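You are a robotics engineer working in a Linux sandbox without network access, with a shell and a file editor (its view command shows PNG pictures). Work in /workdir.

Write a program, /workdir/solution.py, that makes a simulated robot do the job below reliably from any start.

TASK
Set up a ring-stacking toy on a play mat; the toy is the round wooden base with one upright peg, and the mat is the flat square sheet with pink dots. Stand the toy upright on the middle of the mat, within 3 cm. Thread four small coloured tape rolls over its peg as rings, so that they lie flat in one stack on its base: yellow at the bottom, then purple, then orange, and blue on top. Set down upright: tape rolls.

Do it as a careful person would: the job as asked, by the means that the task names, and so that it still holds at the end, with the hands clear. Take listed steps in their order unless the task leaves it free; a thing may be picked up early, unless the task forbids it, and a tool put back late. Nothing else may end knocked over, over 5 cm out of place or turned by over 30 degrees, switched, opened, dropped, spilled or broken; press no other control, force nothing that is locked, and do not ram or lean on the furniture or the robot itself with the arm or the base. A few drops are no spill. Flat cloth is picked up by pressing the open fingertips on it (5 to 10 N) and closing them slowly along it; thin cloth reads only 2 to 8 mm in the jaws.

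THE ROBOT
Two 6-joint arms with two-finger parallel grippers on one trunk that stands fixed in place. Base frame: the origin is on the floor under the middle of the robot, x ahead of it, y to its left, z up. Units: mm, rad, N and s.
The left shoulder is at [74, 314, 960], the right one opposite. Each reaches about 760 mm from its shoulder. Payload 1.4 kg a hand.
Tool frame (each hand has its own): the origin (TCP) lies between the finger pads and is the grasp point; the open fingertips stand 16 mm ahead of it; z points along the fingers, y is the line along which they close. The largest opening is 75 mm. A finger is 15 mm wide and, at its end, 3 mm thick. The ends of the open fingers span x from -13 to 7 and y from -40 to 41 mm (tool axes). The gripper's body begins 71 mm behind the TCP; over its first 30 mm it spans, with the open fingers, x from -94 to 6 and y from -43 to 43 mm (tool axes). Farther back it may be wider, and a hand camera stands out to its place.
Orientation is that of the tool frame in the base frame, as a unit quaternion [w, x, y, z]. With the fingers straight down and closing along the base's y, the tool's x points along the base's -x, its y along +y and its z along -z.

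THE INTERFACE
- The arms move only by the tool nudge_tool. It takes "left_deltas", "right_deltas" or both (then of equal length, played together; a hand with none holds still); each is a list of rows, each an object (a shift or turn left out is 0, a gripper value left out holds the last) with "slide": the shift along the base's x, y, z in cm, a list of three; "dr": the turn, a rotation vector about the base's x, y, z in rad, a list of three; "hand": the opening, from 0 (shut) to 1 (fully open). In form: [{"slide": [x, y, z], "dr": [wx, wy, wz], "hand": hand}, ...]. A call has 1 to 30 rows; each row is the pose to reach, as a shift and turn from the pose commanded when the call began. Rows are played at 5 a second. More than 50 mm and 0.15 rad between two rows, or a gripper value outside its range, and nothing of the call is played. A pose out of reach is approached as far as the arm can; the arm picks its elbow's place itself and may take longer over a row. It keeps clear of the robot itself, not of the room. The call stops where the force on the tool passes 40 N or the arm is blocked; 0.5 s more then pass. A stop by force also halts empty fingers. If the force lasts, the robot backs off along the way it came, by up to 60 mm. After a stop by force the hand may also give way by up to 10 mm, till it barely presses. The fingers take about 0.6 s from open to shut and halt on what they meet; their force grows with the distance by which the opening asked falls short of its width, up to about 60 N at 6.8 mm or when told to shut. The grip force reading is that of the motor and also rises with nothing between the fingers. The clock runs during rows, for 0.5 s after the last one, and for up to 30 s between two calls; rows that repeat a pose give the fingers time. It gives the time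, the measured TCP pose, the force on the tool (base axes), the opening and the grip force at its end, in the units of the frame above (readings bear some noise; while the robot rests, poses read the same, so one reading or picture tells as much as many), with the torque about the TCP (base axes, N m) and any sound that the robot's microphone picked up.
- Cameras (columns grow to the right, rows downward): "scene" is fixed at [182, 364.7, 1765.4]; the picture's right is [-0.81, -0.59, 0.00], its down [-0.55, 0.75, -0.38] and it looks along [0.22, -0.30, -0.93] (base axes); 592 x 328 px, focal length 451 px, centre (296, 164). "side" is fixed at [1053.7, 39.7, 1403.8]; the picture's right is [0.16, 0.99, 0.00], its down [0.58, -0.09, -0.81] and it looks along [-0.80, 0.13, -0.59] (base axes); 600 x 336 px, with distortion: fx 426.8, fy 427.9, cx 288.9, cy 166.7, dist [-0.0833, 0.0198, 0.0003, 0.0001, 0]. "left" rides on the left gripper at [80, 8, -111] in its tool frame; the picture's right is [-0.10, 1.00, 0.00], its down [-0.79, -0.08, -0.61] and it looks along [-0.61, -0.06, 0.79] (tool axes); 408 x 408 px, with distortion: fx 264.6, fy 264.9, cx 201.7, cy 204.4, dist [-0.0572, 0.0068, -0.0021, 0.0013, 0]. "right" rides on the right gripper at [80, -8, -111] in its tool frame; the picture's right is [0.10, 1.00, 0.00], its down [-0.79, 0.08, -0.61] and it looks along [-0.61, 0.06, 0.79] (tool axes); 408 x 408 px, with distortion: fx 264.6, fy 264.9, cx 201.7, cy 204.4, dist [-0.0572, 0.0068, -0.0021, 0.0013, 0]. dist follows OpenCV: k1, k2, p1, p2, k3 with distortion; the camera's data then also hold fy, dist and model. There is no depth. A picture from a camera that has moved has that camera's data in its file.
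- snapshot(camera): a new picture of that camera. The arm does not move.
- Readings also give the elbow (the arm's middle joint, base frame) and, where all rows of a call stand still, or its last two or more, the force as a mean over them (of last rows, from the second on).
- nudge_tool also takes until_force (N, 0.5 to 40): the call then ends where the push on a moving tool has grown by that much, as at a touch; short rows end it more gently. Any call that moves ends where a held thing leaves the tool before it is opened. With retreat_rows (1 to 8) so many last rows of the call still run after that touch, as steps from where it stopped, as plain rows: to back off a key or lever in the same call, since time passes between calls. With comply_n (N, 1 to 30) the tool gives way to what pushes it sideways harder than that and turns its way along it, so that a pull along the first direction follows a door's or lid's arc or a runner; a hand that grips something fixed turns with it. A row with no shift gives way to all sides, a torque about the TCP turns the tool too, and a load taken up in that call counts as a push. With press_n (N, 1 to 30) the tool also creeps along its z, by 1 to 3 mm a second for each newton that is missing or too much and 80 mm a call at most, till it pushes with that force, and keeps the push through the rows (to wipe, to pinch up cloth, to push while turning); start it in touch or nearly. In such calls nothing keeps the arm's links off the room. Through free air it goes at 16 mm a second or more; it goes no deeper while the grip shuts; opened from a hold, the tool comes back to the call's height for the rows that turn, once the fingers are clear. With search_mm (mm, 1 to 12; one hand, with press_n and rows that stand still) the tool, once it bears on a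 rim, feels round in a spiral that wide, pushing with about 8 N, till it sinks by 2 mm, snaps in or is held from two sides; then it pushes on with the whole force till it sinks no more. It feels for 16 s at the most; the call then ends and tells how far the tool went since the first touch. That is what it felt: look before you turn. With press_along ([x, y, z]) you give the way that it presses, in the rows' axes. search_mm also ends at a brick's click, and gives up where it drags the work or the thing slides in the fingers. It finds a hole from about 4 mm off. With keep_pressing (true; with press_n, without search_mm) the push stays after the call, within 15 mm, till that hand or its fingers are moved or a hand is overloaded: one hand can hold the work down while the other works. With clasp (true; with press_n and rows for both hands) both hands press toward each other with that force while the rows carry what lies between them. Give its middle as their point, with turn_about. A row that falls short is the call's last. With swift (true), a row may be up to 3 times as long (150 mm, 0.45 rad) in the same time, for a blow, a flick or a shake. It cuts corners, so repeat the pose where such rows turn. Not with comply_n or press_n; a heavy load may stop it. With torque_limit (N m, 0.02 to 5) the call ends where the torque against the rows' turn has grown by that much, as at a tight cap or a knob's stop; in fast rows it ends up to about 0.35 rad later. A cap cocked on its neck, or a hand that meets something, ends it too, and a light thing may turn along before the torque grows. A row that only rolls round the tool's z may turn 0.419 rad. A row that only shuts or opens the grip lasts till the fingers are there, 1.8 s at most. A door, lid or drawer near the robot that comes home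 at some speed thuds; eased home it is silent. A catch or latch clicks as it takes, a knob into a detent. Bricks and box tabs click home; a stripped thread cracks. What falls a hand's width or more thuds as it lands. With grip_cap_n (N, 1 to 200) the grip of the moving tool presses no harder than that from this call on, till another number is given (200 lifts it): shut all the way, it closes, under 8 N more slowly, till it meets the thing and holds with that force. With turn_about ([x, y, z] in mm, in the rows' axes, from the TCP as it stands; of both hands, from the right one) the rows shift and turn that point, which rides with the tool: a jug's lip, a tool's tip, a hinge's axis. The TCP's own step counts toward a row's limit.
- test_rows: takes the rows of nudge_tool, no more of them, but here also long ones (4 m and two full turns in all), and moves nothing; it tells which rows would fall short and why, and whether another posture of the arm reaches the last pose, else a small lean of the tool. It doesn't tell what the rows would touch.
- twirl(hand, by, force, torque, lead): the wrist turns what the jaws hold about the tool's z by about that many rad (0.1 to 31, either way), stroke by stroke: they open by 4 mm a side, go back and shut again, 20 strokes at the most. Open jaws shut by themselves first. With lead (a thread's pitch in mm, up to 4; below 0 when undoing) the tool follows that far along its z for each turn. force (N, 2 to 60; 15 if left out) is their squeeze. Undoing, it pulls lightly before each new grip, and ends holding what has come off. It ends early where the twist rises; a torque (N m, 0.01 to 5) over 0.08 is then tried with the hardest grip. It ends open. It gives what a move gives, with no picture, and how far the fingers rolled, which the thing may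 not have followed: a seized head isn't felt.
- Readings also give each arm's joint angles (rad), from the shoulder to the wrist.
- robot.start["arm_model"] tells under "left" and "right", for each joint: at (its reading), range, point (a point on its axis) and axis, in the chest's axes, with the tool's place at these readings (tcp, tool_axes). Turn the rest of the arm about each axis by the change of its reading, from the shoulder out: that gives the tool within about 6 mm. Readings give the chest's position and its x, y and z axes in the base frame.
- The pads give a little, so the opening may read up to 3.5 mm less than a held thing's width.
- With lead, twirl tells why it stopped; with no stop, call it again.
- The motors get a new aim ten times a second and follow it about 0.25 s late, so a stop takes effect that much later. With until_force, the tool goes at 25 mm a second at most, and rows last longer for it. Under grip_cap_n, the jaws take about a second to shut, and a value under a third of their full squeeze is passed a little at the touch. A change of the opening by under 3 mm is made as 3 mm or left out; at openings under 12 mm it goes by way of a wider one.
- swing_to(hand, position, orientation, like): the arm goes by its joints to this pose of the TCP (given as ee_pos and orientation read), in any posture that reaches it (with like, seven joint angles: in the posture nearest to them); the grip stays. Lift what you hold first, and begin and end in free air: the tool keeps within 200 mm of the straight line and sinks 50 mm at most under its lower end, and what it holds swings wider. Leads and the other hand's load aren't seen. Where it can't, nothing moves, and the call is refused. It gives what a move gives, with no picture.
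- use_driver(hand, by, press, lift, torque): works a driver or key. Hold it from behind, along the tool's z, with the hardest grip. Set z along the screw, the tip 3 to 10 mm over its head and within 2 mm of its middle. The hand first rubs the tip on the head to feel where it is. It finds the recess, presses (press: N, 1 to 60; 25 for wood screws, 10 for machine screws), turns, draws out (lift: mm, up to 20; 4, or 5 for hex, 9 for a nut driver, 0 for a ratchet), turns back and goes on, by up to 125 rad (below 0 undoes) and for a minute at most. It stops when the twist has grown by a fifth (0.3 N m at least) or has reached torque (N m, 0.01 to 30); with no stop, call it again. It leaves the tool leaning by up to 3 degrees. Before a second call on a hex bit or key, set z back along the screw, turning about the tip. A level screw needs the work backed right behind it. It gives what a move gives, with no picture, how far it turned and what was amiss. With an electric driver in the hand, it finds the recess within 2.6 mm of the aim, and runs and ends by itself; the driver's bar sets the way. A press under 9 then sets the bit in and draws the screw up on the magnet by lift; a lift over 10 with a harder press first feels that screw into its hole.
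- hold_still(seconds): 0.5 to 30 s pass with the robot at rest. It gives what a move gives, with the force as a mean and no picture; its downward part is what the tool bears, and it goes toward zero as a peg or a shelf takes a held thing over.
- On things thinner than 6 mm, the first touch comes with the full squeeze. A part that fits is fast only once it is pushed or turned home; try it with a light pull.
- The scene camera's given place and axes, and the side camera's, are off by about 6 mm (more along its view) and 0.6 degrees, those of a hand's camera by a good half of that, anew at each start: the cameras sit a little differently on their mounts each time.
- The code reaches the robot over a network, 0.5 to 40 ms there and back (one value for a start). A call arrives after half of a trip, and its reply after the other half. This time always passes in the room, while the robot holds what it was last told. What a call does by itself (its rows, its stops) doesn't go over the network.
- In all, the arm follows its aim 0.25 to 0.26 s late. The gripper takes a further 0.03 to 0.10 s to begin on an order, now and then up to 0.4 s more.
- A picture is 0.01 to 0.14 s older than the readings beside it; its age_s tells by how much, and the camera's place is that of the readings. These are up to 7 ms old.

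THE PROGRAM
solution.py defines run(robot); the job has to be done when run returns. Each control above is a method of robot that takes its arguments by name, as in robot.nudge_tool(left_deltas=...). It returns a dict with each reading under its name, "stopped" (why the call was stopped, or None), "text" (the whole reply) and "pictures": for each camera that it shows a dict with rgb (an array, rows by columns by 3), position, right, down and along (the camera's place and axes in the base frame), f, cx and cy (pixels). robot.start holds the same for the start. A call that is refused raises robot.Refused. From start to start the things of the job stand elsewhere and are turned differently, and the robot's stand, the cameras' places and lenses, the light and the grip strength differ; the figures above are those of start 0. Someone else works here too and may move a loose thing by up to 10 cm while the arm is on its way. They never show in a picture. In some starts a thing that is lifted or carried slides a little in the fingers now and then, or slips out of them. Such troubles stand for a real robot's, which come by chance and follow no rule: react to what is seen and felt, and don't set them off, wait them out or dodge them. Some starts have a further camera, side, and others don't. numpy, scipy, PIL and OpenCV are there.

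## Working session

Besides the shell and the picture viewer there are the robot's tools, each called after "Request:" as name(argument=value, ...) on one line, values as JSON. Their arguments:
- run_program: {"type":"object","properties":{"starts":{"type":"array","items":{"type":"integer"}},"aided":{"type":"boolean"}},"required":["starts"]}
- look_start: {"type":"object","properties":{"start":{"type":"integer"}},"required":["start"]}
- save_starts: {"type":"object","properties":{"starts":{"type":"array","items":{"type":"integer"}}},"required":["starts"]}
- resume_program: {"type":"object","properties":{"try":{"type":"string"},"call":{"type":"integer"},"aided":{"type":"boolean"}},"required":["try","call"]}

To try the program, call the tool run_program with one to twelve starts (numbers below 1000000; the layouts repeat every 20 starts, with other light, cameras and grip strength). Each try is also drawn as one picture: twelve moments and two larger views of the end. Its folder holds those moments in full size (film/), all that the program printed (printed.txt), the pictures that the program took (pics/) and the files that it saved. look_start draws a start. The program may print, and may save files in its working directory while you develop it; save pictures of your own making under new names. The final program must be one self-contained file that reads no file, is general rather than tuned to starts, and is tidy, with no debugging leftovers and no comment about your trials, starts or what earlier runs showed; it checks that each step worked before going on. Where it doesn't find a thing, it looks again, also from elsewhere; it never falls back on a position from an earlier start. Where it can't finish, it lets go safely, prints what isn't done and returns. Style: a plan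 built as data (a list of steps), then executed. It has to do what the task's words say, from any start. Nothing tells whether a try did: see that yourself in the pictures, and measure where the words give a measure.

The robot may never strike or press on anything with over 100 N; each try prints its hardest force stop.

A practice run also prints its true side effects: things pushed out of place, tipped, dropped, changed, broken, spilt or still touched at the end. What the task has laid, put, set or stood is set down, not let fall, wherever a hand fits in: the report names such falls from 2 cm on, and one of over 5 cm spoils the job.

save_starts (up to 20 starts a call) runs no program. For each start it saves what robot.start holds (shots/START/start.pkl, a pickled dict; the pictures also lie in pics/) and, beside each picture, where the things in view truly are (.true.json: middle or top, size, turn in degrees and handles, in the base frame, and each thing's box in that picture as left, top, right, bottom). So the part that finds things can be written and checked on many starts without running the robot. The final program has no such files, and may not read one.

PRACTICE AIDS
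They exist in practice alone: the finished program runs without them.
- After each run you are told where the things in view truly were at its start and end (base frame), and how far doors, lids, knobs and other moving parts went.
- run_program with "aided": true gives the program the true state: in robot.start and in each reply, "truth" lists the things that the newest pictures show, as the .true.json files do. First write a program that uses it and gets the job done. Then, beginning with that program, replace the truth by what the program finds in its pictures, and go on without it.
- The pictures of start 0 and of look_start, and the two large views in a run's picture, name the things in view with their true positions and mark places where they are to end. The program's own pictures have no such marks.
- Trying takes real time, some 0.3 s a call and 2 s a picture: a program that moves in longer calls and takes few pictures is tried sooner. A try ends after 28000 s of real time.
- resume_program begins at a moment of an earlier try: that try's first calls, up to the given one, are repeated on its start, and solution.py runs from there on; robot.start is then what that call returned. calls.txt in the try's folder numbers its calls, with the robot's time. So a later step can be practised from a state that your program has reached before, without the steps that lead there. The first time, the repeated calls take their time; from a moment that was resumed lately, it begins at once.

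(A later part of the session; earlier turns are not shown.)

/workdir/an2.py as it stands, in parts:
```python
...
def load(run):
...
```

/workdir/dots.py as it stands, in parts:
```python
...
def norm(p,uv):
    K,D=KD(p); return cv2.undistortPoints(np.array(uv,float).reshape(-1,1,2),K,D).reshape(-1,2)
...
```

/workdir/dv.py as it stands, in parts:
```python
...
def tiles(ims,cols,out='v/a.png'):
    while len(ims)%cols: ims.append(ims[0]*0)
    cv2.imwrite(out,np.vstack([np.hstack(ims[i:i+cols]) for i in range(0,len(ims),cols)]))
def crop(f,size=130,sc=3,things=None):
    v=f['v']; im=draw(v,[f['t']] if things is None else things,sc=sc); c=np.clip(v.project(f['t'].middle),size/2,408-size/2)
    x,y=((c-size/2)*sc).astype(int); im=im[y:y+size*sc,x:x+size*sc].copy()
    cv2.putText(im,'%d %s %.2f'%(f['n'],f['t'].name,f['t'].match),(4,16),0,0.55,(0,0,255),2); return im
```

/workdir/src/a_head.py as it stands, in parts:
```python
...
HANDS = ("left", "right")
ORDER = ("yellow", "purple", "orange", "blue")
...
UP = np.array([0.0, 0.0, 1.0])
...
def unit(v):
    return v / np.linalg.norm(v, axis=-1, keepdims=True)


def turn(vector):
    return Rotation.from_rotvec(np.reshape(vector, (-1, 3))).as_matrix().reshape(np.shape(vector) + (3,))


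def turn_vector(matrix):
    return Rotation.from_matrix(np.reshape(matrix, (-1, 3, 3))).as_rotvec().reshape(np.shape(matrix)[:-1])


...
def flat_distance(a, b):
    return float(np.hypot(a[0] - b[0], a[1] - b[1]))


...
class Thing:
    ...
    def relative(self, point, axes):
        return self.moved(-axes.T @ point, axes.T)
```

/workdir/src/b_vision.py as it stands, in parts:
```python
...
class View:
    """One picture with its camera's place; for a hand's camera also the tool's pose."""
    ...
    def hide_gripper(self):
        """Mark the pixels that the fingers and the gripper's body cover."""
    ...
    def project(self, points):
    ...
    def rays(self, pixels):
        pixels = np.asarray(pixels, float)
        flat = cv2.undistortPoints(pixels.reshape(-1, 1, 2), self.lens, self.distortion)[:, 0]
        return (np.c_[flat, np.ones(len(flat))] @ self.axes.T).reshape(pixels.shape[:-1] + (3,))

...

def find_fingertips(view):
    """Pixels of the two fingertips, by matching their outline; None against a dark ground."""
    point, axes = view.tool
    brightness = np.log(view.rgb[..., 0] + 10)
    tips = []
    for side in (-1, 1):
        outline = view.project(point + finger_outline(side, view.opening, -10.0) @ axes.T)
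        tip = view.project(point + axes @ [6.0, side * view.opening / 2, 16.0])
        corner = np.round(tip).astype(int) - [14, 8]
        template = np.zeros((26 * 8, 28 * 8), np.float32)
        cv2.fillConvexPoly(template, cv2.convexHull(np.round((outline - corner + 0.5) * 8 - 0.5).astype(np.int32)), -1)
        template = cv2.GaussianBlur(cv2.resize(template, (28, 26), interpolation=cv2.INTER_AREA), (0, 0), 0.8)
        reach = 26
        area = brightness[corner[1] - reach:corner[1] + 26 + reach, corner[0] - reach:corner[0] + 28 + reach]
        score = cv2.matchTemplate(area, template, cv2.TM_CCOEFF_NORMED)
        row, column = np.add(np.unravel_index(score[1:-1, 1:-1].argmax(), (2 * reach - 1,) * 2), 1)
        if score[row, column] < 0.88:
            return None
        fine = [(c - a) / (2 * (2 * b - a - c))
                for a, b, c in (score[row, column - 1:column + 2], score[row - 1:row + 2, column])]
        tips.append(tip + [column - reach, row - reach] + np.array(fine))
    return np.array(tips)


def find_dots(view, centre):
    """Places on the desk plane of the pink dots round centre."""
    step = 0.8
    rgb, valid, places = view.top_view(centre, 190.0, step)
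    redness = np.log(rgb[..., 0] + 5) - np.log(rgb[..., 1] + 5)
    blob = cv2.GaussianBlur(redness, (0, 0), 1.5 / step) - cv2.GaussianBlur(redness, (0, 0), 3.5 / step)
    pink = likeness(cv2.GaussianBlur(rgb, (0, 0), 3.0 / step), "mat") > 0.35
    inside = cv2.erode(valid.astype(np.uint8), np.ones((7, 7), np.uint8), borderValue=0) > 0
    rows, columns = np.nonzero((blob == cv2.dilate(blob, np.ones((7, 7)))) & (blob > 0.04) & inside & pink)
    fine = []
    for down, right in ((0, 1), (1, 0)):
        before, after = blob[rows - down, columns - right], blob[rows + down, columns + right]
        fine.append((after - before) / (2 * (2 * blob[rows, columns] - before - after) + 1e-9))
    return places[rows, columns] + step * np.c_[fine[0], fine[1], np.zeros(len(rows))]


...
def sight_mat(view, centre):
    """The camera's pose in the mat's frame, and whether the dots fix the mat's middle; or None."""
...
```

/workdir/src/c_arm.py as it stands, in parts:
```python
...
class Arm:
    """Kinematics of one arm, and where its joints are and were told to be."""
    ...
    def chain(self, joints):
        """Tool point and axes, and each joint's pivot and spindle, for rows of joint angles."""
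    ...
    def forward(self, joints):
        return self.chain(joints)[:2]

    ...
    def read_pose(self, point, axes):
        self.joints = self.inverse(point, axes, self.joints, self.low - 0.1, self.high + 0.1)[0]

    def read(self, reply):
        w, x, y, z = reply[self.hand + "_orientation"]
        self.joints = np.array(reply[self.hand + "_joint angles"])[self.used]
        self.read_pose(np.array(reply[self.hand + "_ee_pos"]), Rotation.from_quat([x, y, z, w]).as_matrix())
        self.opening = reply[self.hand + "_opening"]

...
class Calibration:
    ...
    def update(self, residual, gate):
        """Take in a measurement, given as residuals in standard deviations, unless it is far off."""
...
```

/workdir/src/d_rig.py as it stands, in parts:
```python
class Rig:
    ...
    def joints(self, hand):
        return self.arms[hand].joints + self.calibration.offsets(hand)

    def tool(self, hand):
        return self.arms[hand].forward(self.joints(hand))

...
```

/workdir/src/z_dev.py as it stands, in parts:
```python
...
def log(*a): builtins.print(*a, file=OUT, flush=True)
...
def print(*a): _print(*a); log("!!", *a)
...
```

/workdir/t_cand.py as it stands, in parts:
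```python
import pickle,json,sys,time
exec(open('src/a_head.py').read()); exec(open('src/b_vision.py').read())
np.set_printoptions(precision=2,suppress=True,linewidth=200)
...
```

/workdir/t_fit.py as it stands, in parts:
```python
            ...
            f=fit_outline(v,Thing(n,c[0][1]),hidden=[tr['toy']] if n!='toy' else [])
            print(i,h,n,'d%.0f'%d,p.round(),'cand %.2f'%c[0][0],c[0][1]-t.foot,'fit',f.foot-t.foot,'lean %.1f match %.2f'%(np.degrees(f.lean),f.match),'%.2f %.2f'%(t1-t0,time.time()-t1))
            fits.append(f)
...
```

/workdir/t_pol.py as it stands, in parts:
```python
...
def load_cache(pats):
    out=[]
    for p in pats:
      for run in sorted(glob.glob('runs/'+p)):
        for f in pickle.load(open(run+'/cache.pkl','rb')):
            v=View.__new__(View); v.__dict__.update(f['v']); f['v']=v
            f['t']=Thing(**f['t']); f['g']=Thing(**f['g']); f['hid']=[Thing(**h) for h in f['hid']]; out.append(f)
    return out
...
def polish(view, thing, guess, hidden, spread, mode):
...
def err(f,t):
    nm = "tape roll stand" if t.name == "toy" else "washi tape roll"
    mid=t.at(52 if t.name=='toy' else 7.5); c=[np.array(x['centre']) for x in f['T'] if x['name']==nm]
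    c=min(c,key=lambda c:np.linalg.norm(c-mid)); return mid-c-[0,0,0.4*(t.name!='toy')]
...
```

```bash
cd /workdir && cat > t_pol2.py <<'E'
src=open('t_pol.py').read().split("if __name__")[0]; exec(src)
F=load_cache(['006*','007*']); modes=sys.argv[1].split(',')
pairs=[]
for f in F:
    if f['t'].name in ORDER and f['t'].foot[2]>830 and f['v'].opening<50:
        g=[g for g in F if g['run']==f['run'] and g['n']==f['n'] and g['t'].name=='toy']
        if g: pairs.append((f,g[0]))
print(len(pairs))
R={m:[] for m in ['old']+modes}; ims=[]
for f,g in pairs:
    for q in (f,g): q['v'].rgb=q['v'].rgb.astype(np.float32)
    fw=unit((f['v'].tool[1]@[-1,0,0])*[1,1,0]); B=np.array([fw,np.cross(UP,fw),UP])
    hover=flat_distance(f['t'].foot,g['t'].foot)<10
    for m in R:
        if m=='old': a,b=f['t'],g['t']
        else:
            a=polish(f['v'],f['t'],f['g'],f['hid'],np.r_[3,3,3,0.05,0.05],m)[0]
            b,px=polish(g['v'],g['t'],g['g'],g['hid'],np.r_[3,3,float(sys.argv[2]),0.004,0.004],m)
        R[m].append(np.r_[hover,B@(err(f,a)-err(g,b)),np.degrees(a.lean)])
    if len(ims)<8 and len(R[m])%13==0:
        im=crop(dict(g,t=b),200,2,[]); c=np.clip(g['v'].project(b.middle),100,308)-100
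        for p in px: im[tuple(np.clip(((p-c+.5)*2).astype(int)[::-1],0,399))]=(0,255,0)
        ims.append(im)
tiles(ims,4)
for m,D in R.items():
    D=np.array(D)
    for hv in (0,1):
        d=D[D[:,0]==hv,1:]; print(m,'hover' if hv else 'vant ',len(d),'mean',d.mean(0),'sd',d.std(0),'max',np.abs(d).max(0))
E
time python3 t_pol2.py chroma,rgb,mix 3
```

```text
135
old vant  52 mean [-0.1 -0.4 -1.1  1.4] sd [0.9 1.2 0.7 1.1] max [2.6 3.1 2.5 6. ]
old hover 83 mean [ 0.8 -0.2 -1.3  1.9] sd [1.1 0.5 0.9 1.6] max [4.5 1.5 3.1 6.3]
chroma vant  52 mean [-1.4 -0.2 -0.3  0.8] sd [1.2 1.2 1.  0.8] max [4.3 2.9 2.9 3.5]
chroma hover 83 mean [-0.3 -0.2 -0.3  1.6] sd [0.9 0.5 0.8 1.3] max [2.2 1.6 2.3 5. ]
rgb vant  52 mean [ 0.1 -0.2 -1.4  1. ] sd [0.7 1.2 0.8 0.9] max [1.8 2.6 5.2 3.5]
rgb hover 83 mean [ 0.7 -0.2 -2.4  1.5] sd [1.4 0.9 2.2 1.1] max [ 4.3  2.4 10.7  4.9]
mix vant  52 mean [-0.2 -0.2 -1.   0.9] sd [0.7 1.2 0.7 0.8] max [1.5 2.6 2.8 3.6]
mix hover 83 mean [ 0.2 -0.2 -0.9  1.3] sd [0.7 0.5 0.8 1. ] max [1.7 1.6 3.3 4. ]
real	0m22.171s
user	0m21.207s
sys	0m1.075s
```

View /workdir/v/a.png

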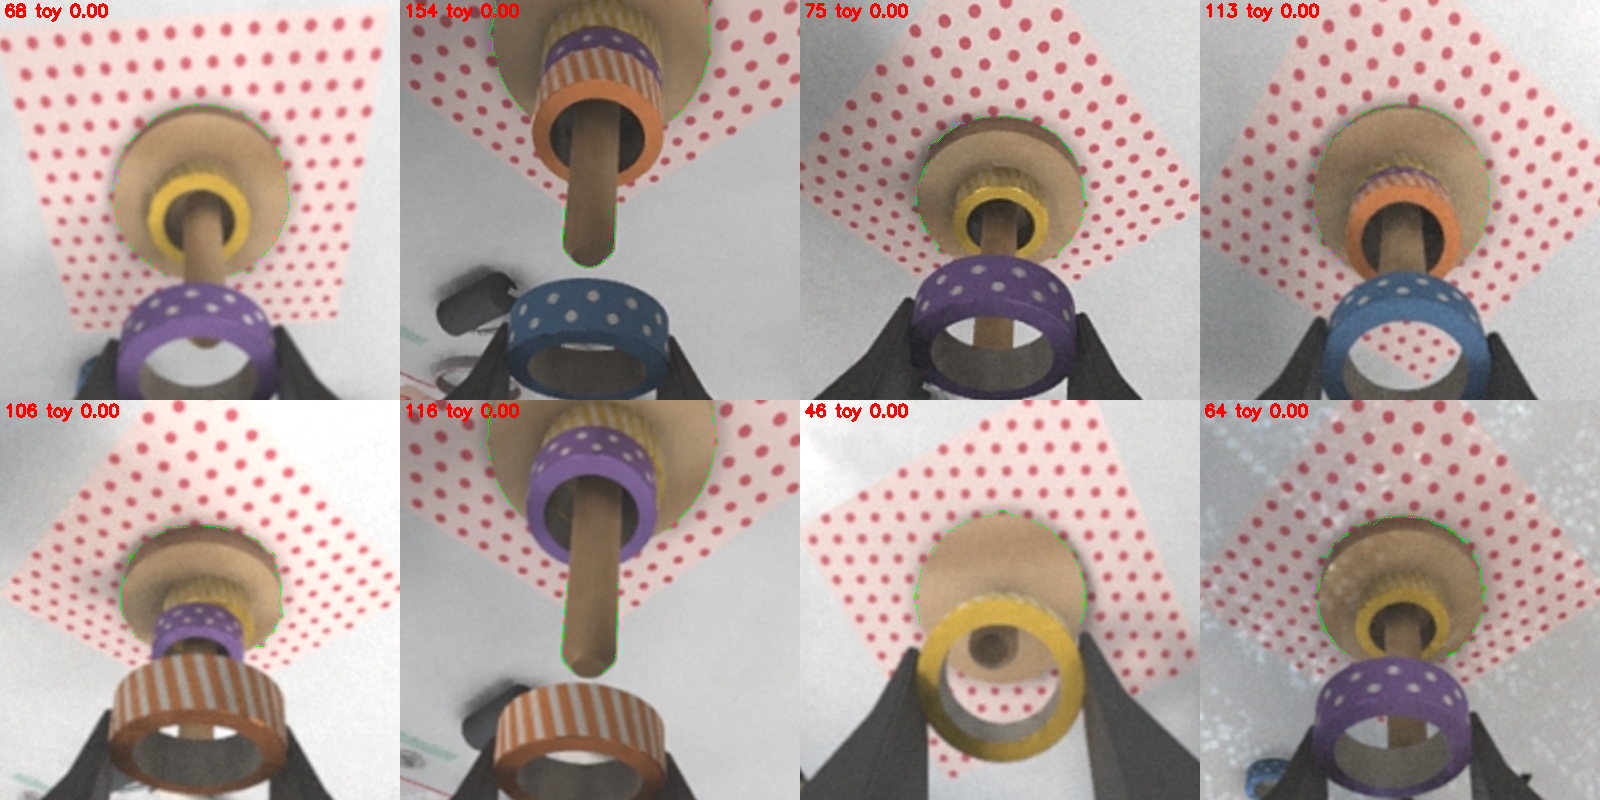

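```bash
cd /workdir && cat > t_cal2a.py <<'E'
# collect camera measurements with truth
src=open('t_pol.py').read().split("if __name__")[0]; exec(src)
OUT=[]
for run in sorted(glob.glob('runs/00[67]_*')):
    L=pickle.load(open(run+'/log.pkl','rb')); s=L[0][2]; arms={h:Arm(h,s) for h in HANDS}
    C=load_cache([run[5:]]); out=open(run+'/out.txt').read()
    import re
    matn={int(x) for x in re.findall(r'mat (\d+) True',out)}
    rec=dict(run=run,arms={h:a.__dict__.copy() for h,a in arms.items()},M=[],P=[],F=[])
    last={h:np.zeros(6) for h in HANDS}; prev={h:arms[h].joints.copy() for h in HANDS}
    for i,(n,k,r) in enumerate(L):
        if 'left_ee_pos' in r:
            for h,a in arms.items():
                a.read(r); d=a.joints-prev[h]; last[h]=np.where(np.abs(d)>0.003,np.sign(d),last[h]); prev[h]=a.joints.copy()
        if n!='snapshot' or k['camera'] not in HANDS: continue
        h=k['camera']; a=arms[h]; T=r['truth']; T=T['things'] if isinstance(T,dict) else T
        cs=[f for f in C if f['n']==i and f['t'].match>0.8 and f['t'].name in ORDER and f['t'].foot[2]<762 and f['v'].opening>55 and abs(f['t'].relative(*f['v'].tool).foot[1])<30]
        if i not in matn and not cs: continue
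        v=View(r['pictures'][h]); ax=v.axes@a.camera[1].T; a.read_pose(v.point-ax@a.camera[0],ax); v.joints=a.joints; v.opening=a.opening
        v.tool=a.forward(a.joints); v.hide_gripper()
        if i in matn:
            m=[t for t in T if 'dotted' in t.get('name','')]
            if a.opening>70:
                px=find_fingertips(v)
                if px is not None: rec['F'].append((h,v.rays(px)@v.axes,a.opening))
            if m:
                m=m[0]; key=[k for k in m if 'corner' in k][0]; c=np.array(m[key],float); ctr=c.mean(0); ctr[2]=750.3
                sg=sight_mat(v,ctr)
                if sg is not None:
                    eye,eax,whole=sg; ang=turn_vector(v.axes@eax.T)[2]
                    e=np.diff(np.vstack([c,c[:1]]),axis=0); A=np.arctan2(e[:,1],e[:,0]); A=ang+np.mean((A-ang+np.pi/4)%(np.pi/2)-np.pi/4)
                    if whole: rec['M'].append((h,a.joints.copy(),ctr+turn(A*UP)@eye,turn(A*UP)@eax,last[h].copy(),i))
        for f in cs:
            f['v'].rgb=f['v'].rgb.astype(np.float32); t=polish(f['v'],f['t'],f['t'],f['hid'],np.r_[30,30,30,0.004,0.004],'mix')[0]
            rec['P'].append((h,a.joints.copy(),f['v'].axes.T@(t.middle-f['v'].point),t.middle-err(f,t),last[h].copy(),i))
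    print(run,len(rec['M']),len(rec['P']),len(rec['F'])); OUT.append(rec)
pickle.dump(OUT,open('caldata.pkl','wb'))
E
time python3 t_cal2a.py
```

```text
runs/006_start0 13 12 5
runs/006_start1 12 15 6
runs/006_start10 1 0 1
runs/006_start17 17 19 9
runs/006_start2 13 18 4
runs/006_start3 13 14 7
runs/007_start10 10 12 4
runs/007_start11 13 13 8
runs/007_start12 13 14 2
runs/007_start13 11 54 5
runs/007_start14 13 22 5
runs/007_start15 13 13 4
runs/007_start4 6 21 4
runs/007_start5 13 12 7
runs/007_start6 13 12 7
runs/007_start7 14 29 7
runs/007_start8 13 17 7
runs/007_start9 13 17 5
real	0m28.904s
user	0m28.263s
sys	0m0.945s
```

```bash
cd /workdir && cat > t_cal2b.py <<'E'
exec(open('dv.py').read())
D=pickle.load(open('caldata.pkl','rb'))
def torques(a,J):
    p,ax,piv,sp=a.chain(J)
    ms=[(1,0.5*(piv[:,1]+piv[:,2]),1.2),(2,0.5*(piv[:,2]+piv[:,3]),1.0),(3,piv[:,4],0.4),(5,p+ax@[-30,0,-110],0.8)]
    T=np.zeros(J.shape)
    for link,c,m in ms:
        for j in range(link+1): T[:,j]+=(np.cross(c-piv[:,j],[0,0,-9.81e-3*m])*sp[:,j]).sum(1)
    return T
def fit(a,M,P,Fi,extra,useP):
    prior=np.r_[np.radians([0.7,0.8,1.0,1.2,2.0,3.0]),[3.5]*3,np.radians([0.3]*3)]
    ex={'':[], 'sag':np.radians([1e-6,.15,.3,1.5,1.5,1.5]),'back':np.radians([.2,.2,.2,.3,.3,.3]),'scale':[0.015]*6,'sgn':np.radians([1e-6,1e-6,1e-6,.5,.5,.5])}
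    prior=np.concatenate([prior]+[ex[e] for e in extra])
    def cam(x,J,S):
        q=J+x[:6]; i=12
        for e in extra:
            k=x[i:i+6]; i+=6
            q=q+k*{'sag':lambda:torques(a,J),'back':lambda:S,'scale':lambda:J-[0,.5,1.3,1.2,1.57,0],'sgn':lambda:np.tanh(torques(a,J)/0.1)}[e]()
        p,ax=a.forward(q); return p,ax,p+ax@(a.camera[0]+x[6:9]),ax@turn(x[9:12])@a.camera[1]
    JM,PM,AM,SM=[np.array([m[i] for m in M]) for i in (1,2,3,4)]
    JP,LP,TP,SP=[np.array([m[i] for m in P]) for i in (1,2,3,4)]
    def rM(x):
        p,ax,e,ea=cam(x,JM,SM); seen=PM+(AM@np.swapaxes(ea,1,2)@(p-e)[...,None])[...,0]
        return p-seen, np.degrees(turn_vector(ea@np.swapaxes(AM,1,2)))
    def rP(x):
        p,ax,e,ea=cam(x,JP,SP); return e+(ea@LP[...,None])[...,0]-TP
    def res(x):
        r=[x/prior]; a_,b_=rM(x); r+=[a_.ravel()/1.2,b_.ravel()/0.25]
        if useP: r.append(rP(x).ravel()/1.5)
        for h,seen,op in Fi:
            tips=np.array([[6.0,s*op/2,16.0] for s in(-1,1)]); l=(tips-a.camera[0]-x[6:9])@(turn(x[9:12])@a.camera[1]); r.append(((l[:,:2]/l[:,2:]-seen[:,:2])*264/1.2).ravel())
        return np.concatenate(r)
    x=least_squares(res,np.zeros(len(prior)),x_scale=prior,loss='soft_l1',f_scale=2).x
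    return x,rM(x),rP(x)
for extra in eval(sys.argv[1]):
  for useP in (0,1):
    A,B,C,X=[],[],[],[]
    for rec in D:
        for h in HANDS:
            M=[m for m in rec['M'] if m[0]==h]; P=[m for m in rec['P'] if m[0]==h][:12]; Fi=[m for m in rec['F'] if m[0]==h]
            if len(M)<4 or len(P)<3: continue
            a=Arm.__new__(Arm); a.__dict__.update(rec['arms'][h])
            x,(ra,rb),rc=fit(a,M,P,Fi,extra,useP); A.append(ra);B.append(rb);C.append(rc);X.append(x)
    A,B,C=map(np.vstack,(A,B,C)); X=np.array(X); rms=lambda z:np.round(np.sqrt((z**2).mean(0)),2)
    np.set_printoptions(precision=2)
    print(extra,useP,'mat',rms(A),rms(B),'pts',rms(C),'mean z %.1f'%C[:,2].mean(),'max',np.abs(C).max(0))
    if useP: print('     mean',np.degrees(X.mean(0))[:6],X.mean(0)[6:9],np.degrees(X.mean(0))[9:],'\n     sd  ',np.degrees(X.std(0))[:6],X.std(0)[6:9],np.degrees(X.std(0))[9:])
E
time python3 t_cal2b.py "[[],['sag'],['back'],['scale'],['sgn']]"
```

```text
[] 0 mat [1.38 1.35 1.71] [0.2  0.16 0.15] pts [3.37 4.2  2.87] mean z -0.6 max [13.6  11.27  7.2 ]
[] 1 mat [1.41 1.86 1.98] [0.23 0.17 0.15] pts [2.61 3.17 2.1 ] mean z -0.2 max [11.99 11.53  5.68]
     mean [-0.23  0.57 -0.66  1.12  0.32  0.1 ] [0.04 0.95 0.83] [-0.11 -0.05  0.01] 
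     sd   [0.67 1.2  1.64 2.28 1.35 1.57] [4.21 1.84 5.23] [0.19 0.33 0.13]
['sag'] 0 mat [1.17 1.23 1.21] [0.2  0.17 0.15] pts [3.34 4.27 2.69] mean z -0.6 max [13.38 11.08  6.34]
['sag'] 1 mat [1.21 1.73 1.49] [0.23 0.18 0.15] pts [2.12 3.17 1.38] mean z -0.1 max [11.93 11.97  4.26]
     mean [-0.24 -0.   -1.38  0.95  0.32  0.09] [-0.19  0.94  1.27] [-0.11 -0.05  0.01  0.    0.05  0.2   0.42 -0.05  0.02] 
     sd   [0.67 1.88 2.21 2.35 1.34 1.56] [3.94 1.86 4.76] [0.18 0.28 0.12 0.   0.07 0.13 0.49 0.97 0.06]
['back'] 0 mat [1.14 0.96 1.34] [0.2  0.17 0.12] pts [3.51 3.77 2.87] mean z -0.7 max [13.49  9.78  7.19]
['back'] 1 mat [1.28 1.49 1.7 ] [0.22 0.18 0.14] pts [2.53 2.64 1.82] mean z -0.2 max [13.02 10.48  5.1 ]
     mean [-0.18  0.67 -0.75  1.11  0.32  0.1 ] [0.27 0.93 0.48] [-0.11 -0.05  0.01 -0.15 -0.05  0.01 -0.    0.02 -0.04] 
     sd   [0.67 1.3  1.75 2.33 1.35 1.57] [4.1  1.84 4.97] [0.19 0.3  0.13 0.1  0.11 0.07 0.07 0.09 0.07]
['scale'] 0 mat [0.96 1.   0.79] [0.17 0.15 0.13] pts [3.53 3.46 2.68] mean z -0.7 max [9.67 8.52 6.56]
['scale'] 1 mat [1.17 1.26 1.23] [0.19 0.19 0.13] pts [1.63 1.38 1.45] mean z 0.1 max [5.97 4.63 4.76]
     mean [ 0.11  0.53 -0.54  0.97  0.35  0.05] [0.01 0.95 0.83] [-0.1  -0.02  0.03 -0.63 -0.21 -0.3  -0.37  0.15 -0.01] 
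     sd   [0.67 1.5  1.85 2.27 1.34 1.5 ] [3.86 1.86 4.5 ] [0.18 0.36 0.13 0.85 0.65 0.33 0.38 0.58 0.22]
['sgn'] 0 mat [1.22 1.26 1.7 ] [0.18 0.15 0.15] pts [3.07 4.23 2.9 ] mean z -0.8 max [13.21 11.9   7.24]
['sgn'] 1 mat [1.29 1.92 1.95] [0.21 0.16 0.15] pts [2.18 3.13 2.16] mean z -0.4 max [12.08 12.14  5.7 ]
     mean [-0.23  0.53 -0.63  0.96  0.32  0.09] [-0.    0.94  0.88] [-0.11 -0.03  0.01 -0.    0.   -0.    0.19  0.03  0.02] 
     sd   [0.67 1.17 1.6  2.02 1.33 1.57] [4.23 1.87 5.01] [0.18 0.41 0.12 0.   0.   0.   0.26 0.4  0.06]
real	0m46.837s
user	0m46.954s
sys	0m0.060s
```

```bash
cd /workdir && python3 t_cal2b.py "[['scale','sag'],['scale','back','sag']]" && cat > t_tip2.py <<'E'
src=open('t_pol.py').read().split("if __name__")[0]; exec(src)
code=open('src/b_vision.py').read(); code=code[code.index('def find_fingertips'):code.index('def find_dots')].replace('< 0.88:','< 0.0:').replace('tips.append(tip + [column - reach, row - reach] + np.array(fine))','tips.append(np.r_[[column - reach, row - reach] + np.array(fine),score[row,column]])'); exec(code)
for run in ['007_start13','007_start12','007_start4','006_start2']:
    L=pickle.load(open('runs/'+run+'/log.pkl','rb')); s=L[0][2]; arms={h:Arm(h,s) for h in HANDS}; cnt={h:0 for h in HANDS}
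    for i,(n,k,r) in enumerate(L):
        if 'left_ee_pos' in r:
            for a in arms.values(): a.read(r)
        if n!='snapshot' or k['camera'] not in HANDS: continue
        h=k['camera']; a=arms[h]
        if a.opening<60 or cnt[h]>=7: continue
        cnt[h]+=1
        v=View(r['pictures'][h]); ax=v.axes@a.camera[1].T; v.tool=(v.point-ax@a.camera[0],ax); v.opening=a.opening
        t=find_fingertips(v); print(run,h[0],i,'%.1f'%a.opening,t[0,:2],t[1,:2],'%.2f %.2f'%tuple(t[:,2]),'sep %.1f'%(t[1,0]-t[0,0]))
E
python3 t_tip2.py
```

```text
['scale', 'sag'] 0 mat [0.93 0.99 0.86] [0.16 0.13 0.13] pts [4.07 3.46 2.82] mean z -0.7 max [16.08  8.44  7.49]
['scale', 'sag'] 1 mat [1.1  1.16 1.24] [0.18 0.17 0.13] pts [1.05 1.44 1.2 ] mean z -0.0 max [3.84 4.7  3.93]
     mean [ 0.11 -0.1  -1.05  0.69  0.35  0.04] [-0.    0.95  0.91] [-0.1  -0.03  0.02 -0.64 -0.31 -0.09  0.13  0.1  -0.01  0.    0.07  0.12  0.86  0.08  0.  ] 
     sd   [0.66 0.75 1.61 2.01 1.33 1.49] [3.79 1.87 4.45] [0.18 0.34 0.13 0.84 0.99 0.37 0.69 0.5  0.21 0.   0.11 0.11 1.18 0.43 0.01]
['scale', 'back', 'sag'] 0 mat [0.85 0.74 0.77] [0.15 0.12 0.1 ] pts [4.3  3.6  2.82] mean z -0.7 max [15.31  8.67  8.05]
['scale', 'back', 'sag'] 1 mat [1.   0.98 1.18] [0.18 0.17 0.11] pts [1.03 1.03 1.13] mean z 0.0 max [3.72 4.61 3.68]
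     mean [ 0.08 -0.06 -0.99  0.77  0.34  0.06] [0.16 0.95 0.77] [-0.11 -0.05  0.02 -0.52 -0.24 -0.12  0.14 -0.05 -0.03 -0.11 -0.04  0.03 -0.02 -0.01 -0.02  0.    0.07  0.1   0.74  0.16  0.  ] 
     sd   [0.66 0.73 1.61 2.   1.33 1.5 ] [3.79 1.86 4.43] [0.18 0.34 0.13 0.85 0.94 0.37 0.71 0.45 0.23 0.03 0.04 0.04 0.08 0.05 0.05 0.   0.11 0.11 1.1  0.42 0.01]
007_start13 l 3 74.9 [-9.  -8.5] [-3.  -8.7] 0.99 0.99 sep 5.9
007_start13 l 6 74.9 [ 12.7 -11.1] [-2.9 -8.8] 0.80 0.99 sep -15.6
007_start13 l 8 74.9 [-8.9 -8.5] [-2.9 -8.9] 0.98 0.99 sep 6.0
007_start13 l 11 74.9 [-9.  -8.5] [-3.  -8.8] 0.99 0.99 sep 6.0
007_start13 l 13 64.0 [-8.4 -9.1] [-3.2 -8.3] 0.98 0.99 sep 5.2
007_start13 l 15 64.0 [-8.4 -8.9] [-3.2 -8.3] 0.99 0.99 sep 5.1
007_start13 l 17 64.0 [-8.3 -8.9] [-3.2 -8.2] 0.99 0.99 sep 5.1
007_start13 r 83 74.9 [19.2 -4.5] [-6.7  2.6] 0.80 0.98 sep -25.9
007_start13 r 85 74.9 [-12.1   2.5] [-6.8  2.9] 0.99 0.98 sep 5.3
007_start13 r 88 74.9 [-12.5   2.7] [-17.7  -7.6] 0.82 0.87 sep -5.3
007_start13 r 90 64.0 [-11.8   2.7] [-6.8  8.3] 0.99 0.73 sep 5.0
007_start13 r 92 74.9 [-11.8   2.4] [-6.9  2.6] 0.99 0.81 sep 4.9
007_start13 r 94 64.0 [-11.9   2.8] [-7.6 11.1] 0.85 0.65 sep 4.3
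007_start13 r 96 74.9 [-11.9   2.4] [-6.9  1.7] 0.99 0.93 sep 5.0
007_start12 l 3 75.0 [-2.8  0.4] [-7.9  2.9] 0.85 0.98 sep -5.1
007_start12 l 6 75.0 [-4.4  3.6] [-8.   2.4] 0.84 0.81 sep -3.6
007_start12 l 8 75.0 [-3.8  2.4] [-7.8  2.8] 0.98 0.97 sep -4.0
007_start12 l 11 75.0 [-3.9  2. ] [-8.2  2.1] 0.97 0.70 sep -4.3
007_start12 l 13 63.9 [-4.2  2.3] [-7.6  2.7] 0.98 0.97 sep -3.4
007_start12 l 15 63.9 [-4.1  2.2] [-7.6  2.7] 0.97 0.97 sep -3.5
007_start12 l 17 63.9 [-4.1  2.3] [-7.5  2.8] 0.98 0.96 sep -3.4
007_start12 r 87 75.0 [-3.9 10.7] [4.9 9.6] 0.75 0.99 sep 8.8
007_start12 r 89 75.0 [-2.5  9.2] [4.8 9.3] 0.98 0.99 sep 7.4
007_start12 r 92 75.0 [-2.3  7.7] [-7.1 -1.2] 0.83 0.86 sep -4.8
007_start12 r 94 63.9 [-2.2  9. ] [4.4 9.6] 0.98 0.99 sep 6.6
007_start12 r 96 63.9 [-2.1  8.7] [ 1.8 -5.2] 0.98 0.76 sep 4.0
007_start12 r 98 63.9 [-1.7  8.1] [-5.9 -1. ] 0.88 0.82 sep -4.1
007_start12 r 100 63.9 [-1.8  8.1] [-6.7 -1.5] 0.88 0.84 sep -4.9
007_start4 l 4 75.0 [ 0.3 -2.2] [-3.8 -2.4] 0.97 0.98 sep -4.1
007_start4 l 7 75.0 [ 0.3 -2.2] [-3.7 -2.5] 0.98 0.98 sep -4.0
007_start4 l 9 75.0 [ 0.3 -2.3] [-3.7 -2.5] 0.98 0.97 sep -4.0
007_start4 l 12 75.0 [ 0.3 -1.2] [-5.5 -4.6] 0.80 0.82 sep -5.8
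007_start4 l 14 64.0 [ 0.1 -2.1] [-3.4 -1.8] 0.97 0.98 sep -3.5
007_start4 l 16 64.0 [-17.7 -16.9] [-3.4 -1.9] 0.68 0.97 sep 14.2
007_start4 l 18 64.0 [ 0.1 -2.5] [-3.4 -1.9] 0.98 0.97 sep -3.5
006_start2 l 3 74.9 [1.4 9.5] [ 2.6 10.3] 0.94 0.98 sep 1.3
006_start2 l 6 74.9 [ 0.6 11.2] [ 2.6 10.3] 0.88 0.98 sep 2.0
006_start2 l 8 74.9 [ 1.1 10.1] [ 2.7 10.3] 0.97 0.98 sep 1.6
006_start2 l 11 74.9 [ 1.  10.1] [-24.1   6.1] 0.98 0.80 sep -25.0
006_start2 l 13 64.0 [ 1.2 10. ] [2.4 9.9] 0.88 0.97 sep 1.2
006_start2 l 15 64.0 [ 1.3 10.3] [2.4 9.9] 0.86 0.96 sep 1.1
006_start2 l 18 64.0 [ 1.3 10.2] [ 2.7 10.7] 0.98 0.98 sep 1.5
006_start2 r 60 74.9 [-5.2  0.3] [-2.8  0.7] 0.99 0.99 sep 2.4
006_start2 r 62 74.9 [-5.2  0.2] [-2.9  0.7] 0.99 0.99 sep 2.3
006_start2 r 65 74.9 [  4.4 -24.6] [-2.9  0.7] 0.81 0.98 sep -7.3
006_start2 r 67 64.0 [-5.4 -0. ] [-3.   0.8] 0.75 0.99 sep 2.4
006_start2 r 69 64.0 [-5.   0.4] [-3.1  1. ] 0.98 0.99 sep 1.9
006_start2 r 72 64.0 [-5.1 -0.1] [-2.9  1.8] 0.91 0.86 sep 2.2
006_start2 r 88 64.0 [-5.   0.4] [-3.   0.9] 0.98 0.99 sep 2.0
```

```bash
cd /workdir && cat > t_dist.py <<'E'
# look for third-party moves and slides in the logs (aided runs)
import pickle,sys,glob,re,numpy as np
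np.set_printoptions(precision=1,suppress=True)
for run in sorted(sum([glob.glob('runs/'+a) for a in sys.argv[1:]],[])):
    msg=[]; last={}; held=None
    for l in open(run+'/out.txt'):
        if l.startswith('  grip'): held=None
        m=re.match(r'\s+fit (\d+) (\w+) \[(.*?)\].*lean ([\d.]+) m ([\d.]+) tool \[(.*?)\](?: true \[(.*?)\] tilt (\d+))?',l)
        if not m or float(m[5])<0.6: continue
        n,nm=int(m[1]),m[2]; foot,tool=np.array(m[3].split(),float),np.array(m[6].split(),float)
        true=np.array(m[7].split(),float) if m[7] else None
        if nm!='toy' and foot[2]>758 and tool[2]<30:
            if held is not None and held[0]==nm and np.linalg.norm(tool-held[1])>3: msg.append(f'slide {nm}@{n} {tool-held[1]} lean {m[4]}')
            held=(nm,tool)
        if true is not None:
            if int(m[8])>4: msg.append(f'tilt {nm}@{n} {m[8]}')
            if true[2]<(804 if nm=='toy' else 759):
                if nm in last and np.linalg.norm(true-last[nm])>8 and (nm!='toy' or np.linalg.norm(true-last[nm])<130): msg.append(f'moved {nm}@{n} {true-last[nm]}')
                last[nm]=true
    print(run[5:],'; '.join(msg))
E
python3 t_dist.py '00[67]*'
```

```text
006_start0 
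006_start1 slide purple@68 [-1.8 -0.2  2.5] lean 1.6; slide blue@125 [-2.   0.4  2.9] lean 1.6
006_start10 
006_start17 moved orange@109 [48. 37.  1.]
006_start2 slide purple@79 [ 2.  -0.3 -2.9] lean 0.3
006_start3 
007_start10 
007_start11 slide blue@122 [-1.7  0.1  2.7] lean 1.5
007_start12 
007_start13 
007_start14 
007_start15 
007_start4 
007_start5 moved toy@59 [-7.  4.  0.]
007_start6 
007_start7 
007_start8 
007_start9 moved blue@117 [-18. -57.   0.]; moved blue@119 [-12. -38.   0.]
```

```bash
cd /workdir && grep -A22 "grasp blue" runs/007_start9/out.txt | head -22 | cut -c1-190; grep -n "orange" runs/006_start17/out.txt | sed -n 1,14p | cut -c1-190; grep -B12 -A3 "fit 59 toy" runs/007_start5/out.txt | cut -c1-190|head -22
```

```text
grasp blue right 0.41 [30.  12.4 38.6]
  travel 114 t=205 r [ 530.5 -196.2  891.8] [12.4 28.6] err [-0.8  2.4  0.4] [0.6 0.2] F [-1.2, 0.4, -0.5]
    fit 115 blue [ 612.  -178.3  744.1] d [-0.7 -0.3 -3.7] lean 0.1 m 0.93 tool [ -4.3  -3.8 163.6] true [ 614. -171.  757.] tilt 0 err [-2.  -7.3 -5.4]
grasp blue right 0.41 [30.  12.4 38.6]
  travel 116 t=208 r [ 606.3 -179.6  810. ] [12.4 30. ] err [ 0.7 -1.2  1.4] [-0.5  0.2] F [0.7, -0.7, 2.3]
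    fit 117 blue [ 643.  -170.1  725.1] d [ 30.9   8.3 -22.7] lean 0.1 m 0.00 tool [ 8.   2.3 86.8] true [ 596. -228.  757.] tilt 0 err [ 46.9  57.9 -24.4]
    fit 117 blue [ 591.4 -234.2  745.7] d [-0.6  0.1 -2.1] lean 0.1 m 0.97 tool [ 52.6 -49.8  36.8] true [ 596. -228.  757.] tilt 0 err [-4.6 -6.2 -3.8]
  travel 118 t=211 r [ 509.1 -252.4  891.8] [12.4 28.6] err [-0.1  1.2 -1.4] [-0.1 -0. ] F [5.8, 1.8, -1.8]
    fit 119 blue [ 598.4 -239.5  739.9] d [ 7.  -5.2 -7.9] lean 0.1 m 0.16 tool [ -9.4  -8.1 168.5] true [ 584. -266.  757.] tilt 0 err [14.4 26.5 -9.6]
    fit 119 blue [ 581.4 -272.6  744.8] d [ 2.  -0.3 -3. ] lean 0.1 m 0.96 tool [  9.  -36.8 152.9] true [ 584. -266.  757.] tilt 0 err [-2.6 -6.6 -4.7]
grasp blue right 0.41 [30.   3.  38.6]
  travel 120 t=214 r [ 575.5 -272.9  810.7] [ 3. 30.] err [ 0.  -0.3  1.8] [-0.1  0.2] F [1.1, 0.0, 2.5]
    fit 121 blue [ 579.5 -273.1  744.6] d [-1.9 -0.6 -3.2] lean 0.2 m 0.95 tool [27.7 -0.6 54.2] true [ 584. -266.  757.] tilt 0 err [-4.5 -7.1 -4.9]
  glide 122 t=216 r [ 573.7 -273.4  765.4] [ 3. 30.] err [-1.  -0.7 -0.7] [0.1 0.1] F [-1.2, 1.6, 1.8]
    fit 123 blue [ 581.8 -272.4  743.5] d [ 2.3  0.8 -4.3] lean 0.2 m 0.91 tool [-0.4  1.1 16.2] true [ 584. -266.  757.] tilt 0 err [-2.2 -6.4 -6. ]
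  glide 124 t=217 r [ 575.9 -272.7  764.4] [ 3. 30.] err [ 0.8  0.1 -0.4] [ 0. -0.] F [-5.6, -0.5, 1.4]
    fit 125 blue [ 580.7 -271.4  744.3] d [-1.1  1.  -3.5] lean 0.2 m 0.94 tool [ 3.5  0.9 12.6] true [ 584. -266.  757.] tilt 0 err [-3.3 -5.4 -5.2]
  glide 126 t=218 r [ 574.8 -271.7  765.2] [ 3. 30.] err [ 2.1 -0.8 -0.5] [-0.3  0.1] F [8.4, -0.7, -2.0]
  grip 127 42.9 16.7
  glide 128 t=222 r [ 576.7 -272.7  782.3] [ 2.7 30.1] err [-1.5 -1.3 -2.3] [-0.1 -0.2] F [0.4, 0.5, -3.1]
    fit 129 blue [ 576.1 -273.6  762. ] d [-3.7 -0.3  1.6] lean 0.7 m 0.90 tool [ 5.1 -0.1  9.6] true [ 583. -267.  773.] tilt 0 err [-6.8 -6.6 -3.5]
  travel 130 t=228 r [433.   -2.1 891.8] [38.6 30. ] err [-0.8 -1.4 -1.6] [ 0.2 -0.3] F [2.0, 1.7, 0.0]
65:    fit 56 orange [ 492.1 -163.7  744.9] d [ 3.  -4.6 -4.7] lean 0.1 m 0.76 tool [-147.4   24.6  167.9] true [ 482. -152.  757.] tilt 0 err [ 10.1 -11.7  -4.6]
93:grasp orange right 0.40 [30.  17.5 45.2]
100:!! Trouble with 'thread the orange roll over the peg': the right arm fell short (out of reach).
102:grasp orange right 0.40 [30.  17.5 45.2]
108:!! Trouble with 'thread the orange roll over the peg': the right arm fell short (out of reach).
110:grasp orange right 0.40 [30.  17.5 45.2]
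118:    fit 103 orange [ 496.6 -150.2  739. ] d [ 4.5 13.5 -6.7] lean 0.1 m 0.85 tool [ -8.7  11.2 172. ] true [ 482. -152.  757.] tilt 0 err [ 14.6   1.8 -10.5]
119:    fit 103 orange [ 498.1 -149.5  737.5] d [ 8.   2.2 -8.2] lean 0.1 m 0.86 tool [ -9.4  11.4 174.1] true [ 482. -152.  757.] tilt 0 err [ 16.1   2.5 -12. ]
121:    fit 105 orange [ 493.  -151.8  741.4] d [ 0.9 11.8 -4.3] lean 0.0 m 0.85 tool [-15.5   8.3 182.5] true [ 482. -152.  757.] tilt 0 err [11.   0.2 -8.1]
122:    fit 105 orange [ 493.2 -151.7  740.9] d [ 1.1 -0.1 -4.8] lean 0.0 m 0.85 tool [-15.6   8.3 183. ] true [ 482. -152.  757.] tilt 0 err [11.2  0.3 -8.6]
123:grasp orange right 0.40 [30.  18.9 45.2]
125:    fit 107 orange [ 496.2 -147.4  738. ] d [ 3.   4.3 -7.7] lean 0.1 m 0.85 tool [ -5.8   1.8 168.5] true [ 482. -152.  757.] tilt 0 err [ 14.2   4.6 -11.5]
128:grasp orange right 0.40 [30.  19.3 45.2]
130:    fit 109 orange [ 522.9 -133.6  730.1] d [ 26.7  13.8 -15.6] lean 0.4 m 0.08 tool [ 2.6  3.1 74.7] true [ 530. -115.  758.] tilt 0 err [ -7.2 -18.6 -20.4]
  glide 49 t=89 l [451.8  98.1 884.1] [-107.7  -18.2] err [1.3 0.2 3.6] [-0.1 -0.2] F [4.7, -4.2, 0.3]
    fit 50 yellow [455.1  97.5 867.3] d [-0.  -0.  -0.2] lean 5.5 m 0.92 tool [-3.7 -0.2 12.6] true [456. 100. 876.] tilt 2 err [-1.4 -2.9 -1.2]
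    fit 50 toy [452.1  99.1 749.2] d [-0.2  0.1  1.4] lean 0.0 m 0.97 tool [-39.9  -3.9 125. ] true [453. 101. 802.] tilt 0 err [-0.9 -1.9 -0.8]
  glide 51 t=91 l [451.7  98.5 874.3] [-107.7  -17.4] err [ 0.3 -0.3  3.9] [-0.2  0.3] F [7.6, -6.4, 0.7]
  glide 52 t=93 l [451.7  98.5 844.3] [-107.7  -17.4] err [-0.9  1.7 -0.5] [ 0.2 -0.1] F [-7.9, 5.1, 0.4]
  glide 53 t=95 l [451.7  98.5 816.3] [-107.7  -17.4] err [-0.1 -1.4  0.9] [-0.1  0.2] F [1.5, -0.1, 0.5]
  glide 54 t=97 l [451.7  98.5 788.3] [-107.7  -17.4] err [ 0.7 -0.1  2.3] [-0.1  0.1] F [-0.3, -0.2, 1.1]
  glide 55 t=99 l [451.7  98.5 779.8] [-107.7  -17.4] err [0.5 0.3 1.6] [ 0.1 -0.1] F [0.6, -1.4, 1.7]
  release 56
  glide 57 t=103 l [451.9  99.8 891.8] [-107.4  -17.6] err [ 0.7 -0.1 -1.3] [-0.1  0.1] F [1.5, -0.8, -2.6]
  travel 58 t=104 l [452.1  99.1 891.8] [-107.7  -20. ] err [2.3 0.9 4.3] [0.1 0.2] F [-5.8, 6.4, -0.3]
    mat 59 True [450.9  97.3 750.6] [ 0.  -0.3  0.4  0.6 -0.6  0.5] [-0.3  2.1  4.3]
    fit 59 toy [442.7 100.8 751.8] d [-9.4  1.6  1.3] lean 0.0 m 0.97 tool [-48.4 -13.9 130.3] true [446. 105. 802.] tilt 0 err [-3.3 -4.2  1.8]
    fit 59 toy [442.7 100.8 751.8] d [-3.4  1.6  1.2] lean 0.0 m 0.97 tool [-48.4 -14.  130.3] true [446. 105. 802.] tilt 0 err [-3.3 -4.2  1.8]
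    fit 59 yellow [447.2  99.2 763.2] d [ 4.5 -1.6  0.7] lean 1.3 m 0.67 tool [-44.9  -9.2 119.5] true [451. 103. 770.] tilt 0 err [-4.  -3.9  0.7]
  release 60
grasp purple left 0.00 [ 10.  -50.3 -27.5]
```

```bash
cd /workdir && cat > t_shift.py <<'E'
import pickle,sys,glob,re,numpy as np
np.set_printoptions(precision=0,suppress=True)
for run in sorted(sum([glob.glob('runs/'+a) for a in sys.argv[1:]],[])):
    L=pickle.load(open(run+'/log.pkl','rb')); out=open(run+'/out.txt').read().split('\n'); g={}; cur=''
    for l in out:
        if l.startswith('grasp'): cur=l.split()[1][0]+l.split('[')[1].split()[0]
        m=re.match(r'\s+\w+ (\d+)',l)
        if m: g[int(m[1])]=cur
    last={}; msg=[]
    for i,(n,k,r) in enumerate(L):
        T=r.get('truth') or []; T=T['things'] if isinstance(T,dict) else T
        for t in T:
            nm=t.get('name')
            if nm in('dotted paper sheet','tape roll stand') and 'centre' in t:
                c=np.array(t['centre'])
                if nm in last and 1.5<np.linalg.norm(c-last[nm][0])<12 and abs(c[2]-last[nm][0][2])<2 and c[2]<804: msg.append(f"{nm[0]}{last[nm][1]}-{i}({g.get(i)}){(c-last[nm][0])[:2]}")
                last[nm]=(c,i)
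    print(run[5:],' '.join(msg))
E
python3 t_shift.py '00[67]*'
```

```text
006_start0 
006_start1 t19-20(t25.)[1. 4.] t75-76(p10.)[-2. -2.] d75-76(p10.)[-1. -2.]
006_start10 
006_start17 
006_start2 
006_start3 t17-18(t10.)[0. 2.]
007_start10 t48-49(y-20.)[ 0. -3.] d48-49(y-20.)[ 0. -4.]
007_start11 t19-20(t10.)[0. 3.] t48-49(y-20.)[-5.  4.] d48-49(y-20.)[-5.  3.]
007_start12 
007_start13 
007_start14 t48-49(y35.)[ 2. -1.] d48-49(y35.)[ 3. -1.] t50-51(y35.)[2. 1.]
007_start15 t17-18(t18.)[0. 3.] t49-50(y35.)[ 1. -2.] t51-52(y35.)[2. 1.]
007_start4 
007_start5 t19-20(t10.)[-1.  2.] t55-56(y-20.)[-7.  3.] d55-56(y-20.)[-6.  2.]
007_start6 t17-18(t10.)[0. 3.] t46-47(y-20.)[ 4. -4.] d46-47(y-20.)[ 4. -3.]
007_start7 t48-49(y35.)[2. 0.] d147-148(o30.)[-2. -1.]
007_start8 t19-20(t18.)[0. 2.] t20-21(t18.)[-6.  0.] t112-113(o30.)[2. 1.] d112-113(o30.)[2. 1.]
007_start9 
```

```bash
cd /workdir && python3 - <<'E'
import pickle,numpy as np
np.set_printoptions(precision=1,suppress=True,linewidth=200)
for run,rg in (('007_start5',range(52,59)),('007_start6',range(44,50)),('007_start11',range(46,52))):
    L=pickle.load(open(f'runs/{run}/log.pkl','rb'))
    for i in rg:
        n,k,r=L[i]
        if 'left_ee_pos' not in r: continue
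        T=r.get('truth') or []; T=T['things'] if isinstance(T,dict) else T
        print(run,i,len(k['left_deltas']),r['left_ee_pos'],r['left_force'],r['left_opening'],[(t['centre'],t['tilt']) for t in T if t.get('name') in('tape roll stand','washi tape roll') and abs(t['centre'][1]-r['left_ee_pos'][1])<30], list(r['pictures']))
E
```

```text
007_start5 52 9 [454.9, 99.0, 846.4] [-7.9, 5.1, 0.4] 43.0 [([453.0, 101.0, 802.0], 0), ([454.0, 101.0, 833.0], 2)] []
007_start5 53 8 [455.8, 95.8, 819.8] [1.5, -0.1, 0.5] 43.0 [([453.0, 101.0, 802.0], 0), ([456.0, 100.0, 806.0], 2)] []
007_start5 54 8 [456.7, 97.0, 793.2] [-0.3, -0.2, 1.1] 43.0 [([453.0, 101.0, 802.0], 0), ([456.0, 100.0, 780.0], 2)] []
007_start5 55 4 [456.6, 97.4, 784.0] [0.6, -1.4, 1.7] 43.0 [([453.0, 102.0, 802.0], 0), ([456.0, 101.0, 770.0], 1)] []
007_start5 56 3 [456.3, 98.3, 782.0] [-1.2, 0.9, 1.3] 63.9 [([446.0, 105.0, 802.0], 0), ([450.0, 103.0, 770.0], 0)] []
007_start5 57 12 [456.4, 98.7, 893.1] [1.5, -0.8, -2.6] 63.9 [([446.0, 105.0, 802.0], 0), ([451.0, 103.0, 770.0], 0)] []
007_start5 58 2 [458.1, 99.0, 898.8] [-5.8, 6.4, -0.3] 63.9 [([446.0, 105.0, 802.0], 0), ([451.0, 103.0, 770.0], 0)] []
007_start6 44 8 [455.3, 40.7, 819.0] [-0.7, 1.4, 1.9] 43.2 [([456.0, 51.0, 802.0], 0), ([458.0, 50.0, 808.0], 1)] []
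007_start6 45 8 [454.6, 41.2, 790.2] [-1.9, 0.3, 1.8] 43.2 [([456.0, 51.0, 802.0], 0), ([457.0, 50.0, 780.0], 1)] []
007_start6 46 3 [453.6, 41.0, 781.4] [-1.1, 1.1, 1.0] 43.2 [([456.0, 51.0, 802.0], 0), ([456.0, 50.0, 771.0], 1)] []
007_start6 47 3 [454.6, 40.2, 780.6] [-0.8, 1.2, 1.8] 64.0 [([460.0, 47.0, 802.0], 0), ([461.0, 47.0, 770.0], 0)] []
007_start6 48 12 [453.2, 40.7, 892.3] [-2.4, 0.8, -2.3] 64.0 [([460.0, 48.0, 802.0], 0), ([460.0, 47.0, 770.0], 0)] []
007_start6 49 2 [453.5, 39.4, 894.9] [-6.4, 2.2, -0.6] 64.0 [([460.0, 48.0, 802.0], 0), ([460.0, 47.0, 770.0], 0)] []
007_start11 46 8 [400.2, 51.7, 816.3] [0.1, 1.0, 1.9] 42.9 [([402.0, 52.0, 802.0], 0), ([402.0, 53.0, 809.0], 3)] []
007_start11 47 8 [399.2, 51.3, 788.1] [-0.4, -0.3, 0.7] 42.9 [([402.0, 52.0, 802.0], 0), ([401.0, 54.0, 781.0], 3)] []
007_start11 48 3 [399.2, 51.2, 777.7] [1.4, -0.6, 1.7] 42.9 [([402.0, 51.0, 802.0], 0), ([401.0, 53.0, 770.0], 1)] []
007_start11 49 3 [397.8, 50.6, 777.3] [-1.4, 0.6, 0.6] 63.7 [([397.0, 55.0, 802.0], 0), ([396.0, 56.0, 770.0], 0)] []
007_start11 50 12 [398.8, 50.6, 892.0] [-0.4, 0.0, -1.8] 63.7 [([397.0, 55.0, 802.0], 0), ([396.0, 56.0, 770.0], 0)] []
007_start11 51 2 [399.8, 49.7, 894.3] [-9.6, 3.3, -0.9] 63.7 [([397.0, 55.0, 802.0], 0), ([396.0, 56.0, 770.0], 0)] []
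```

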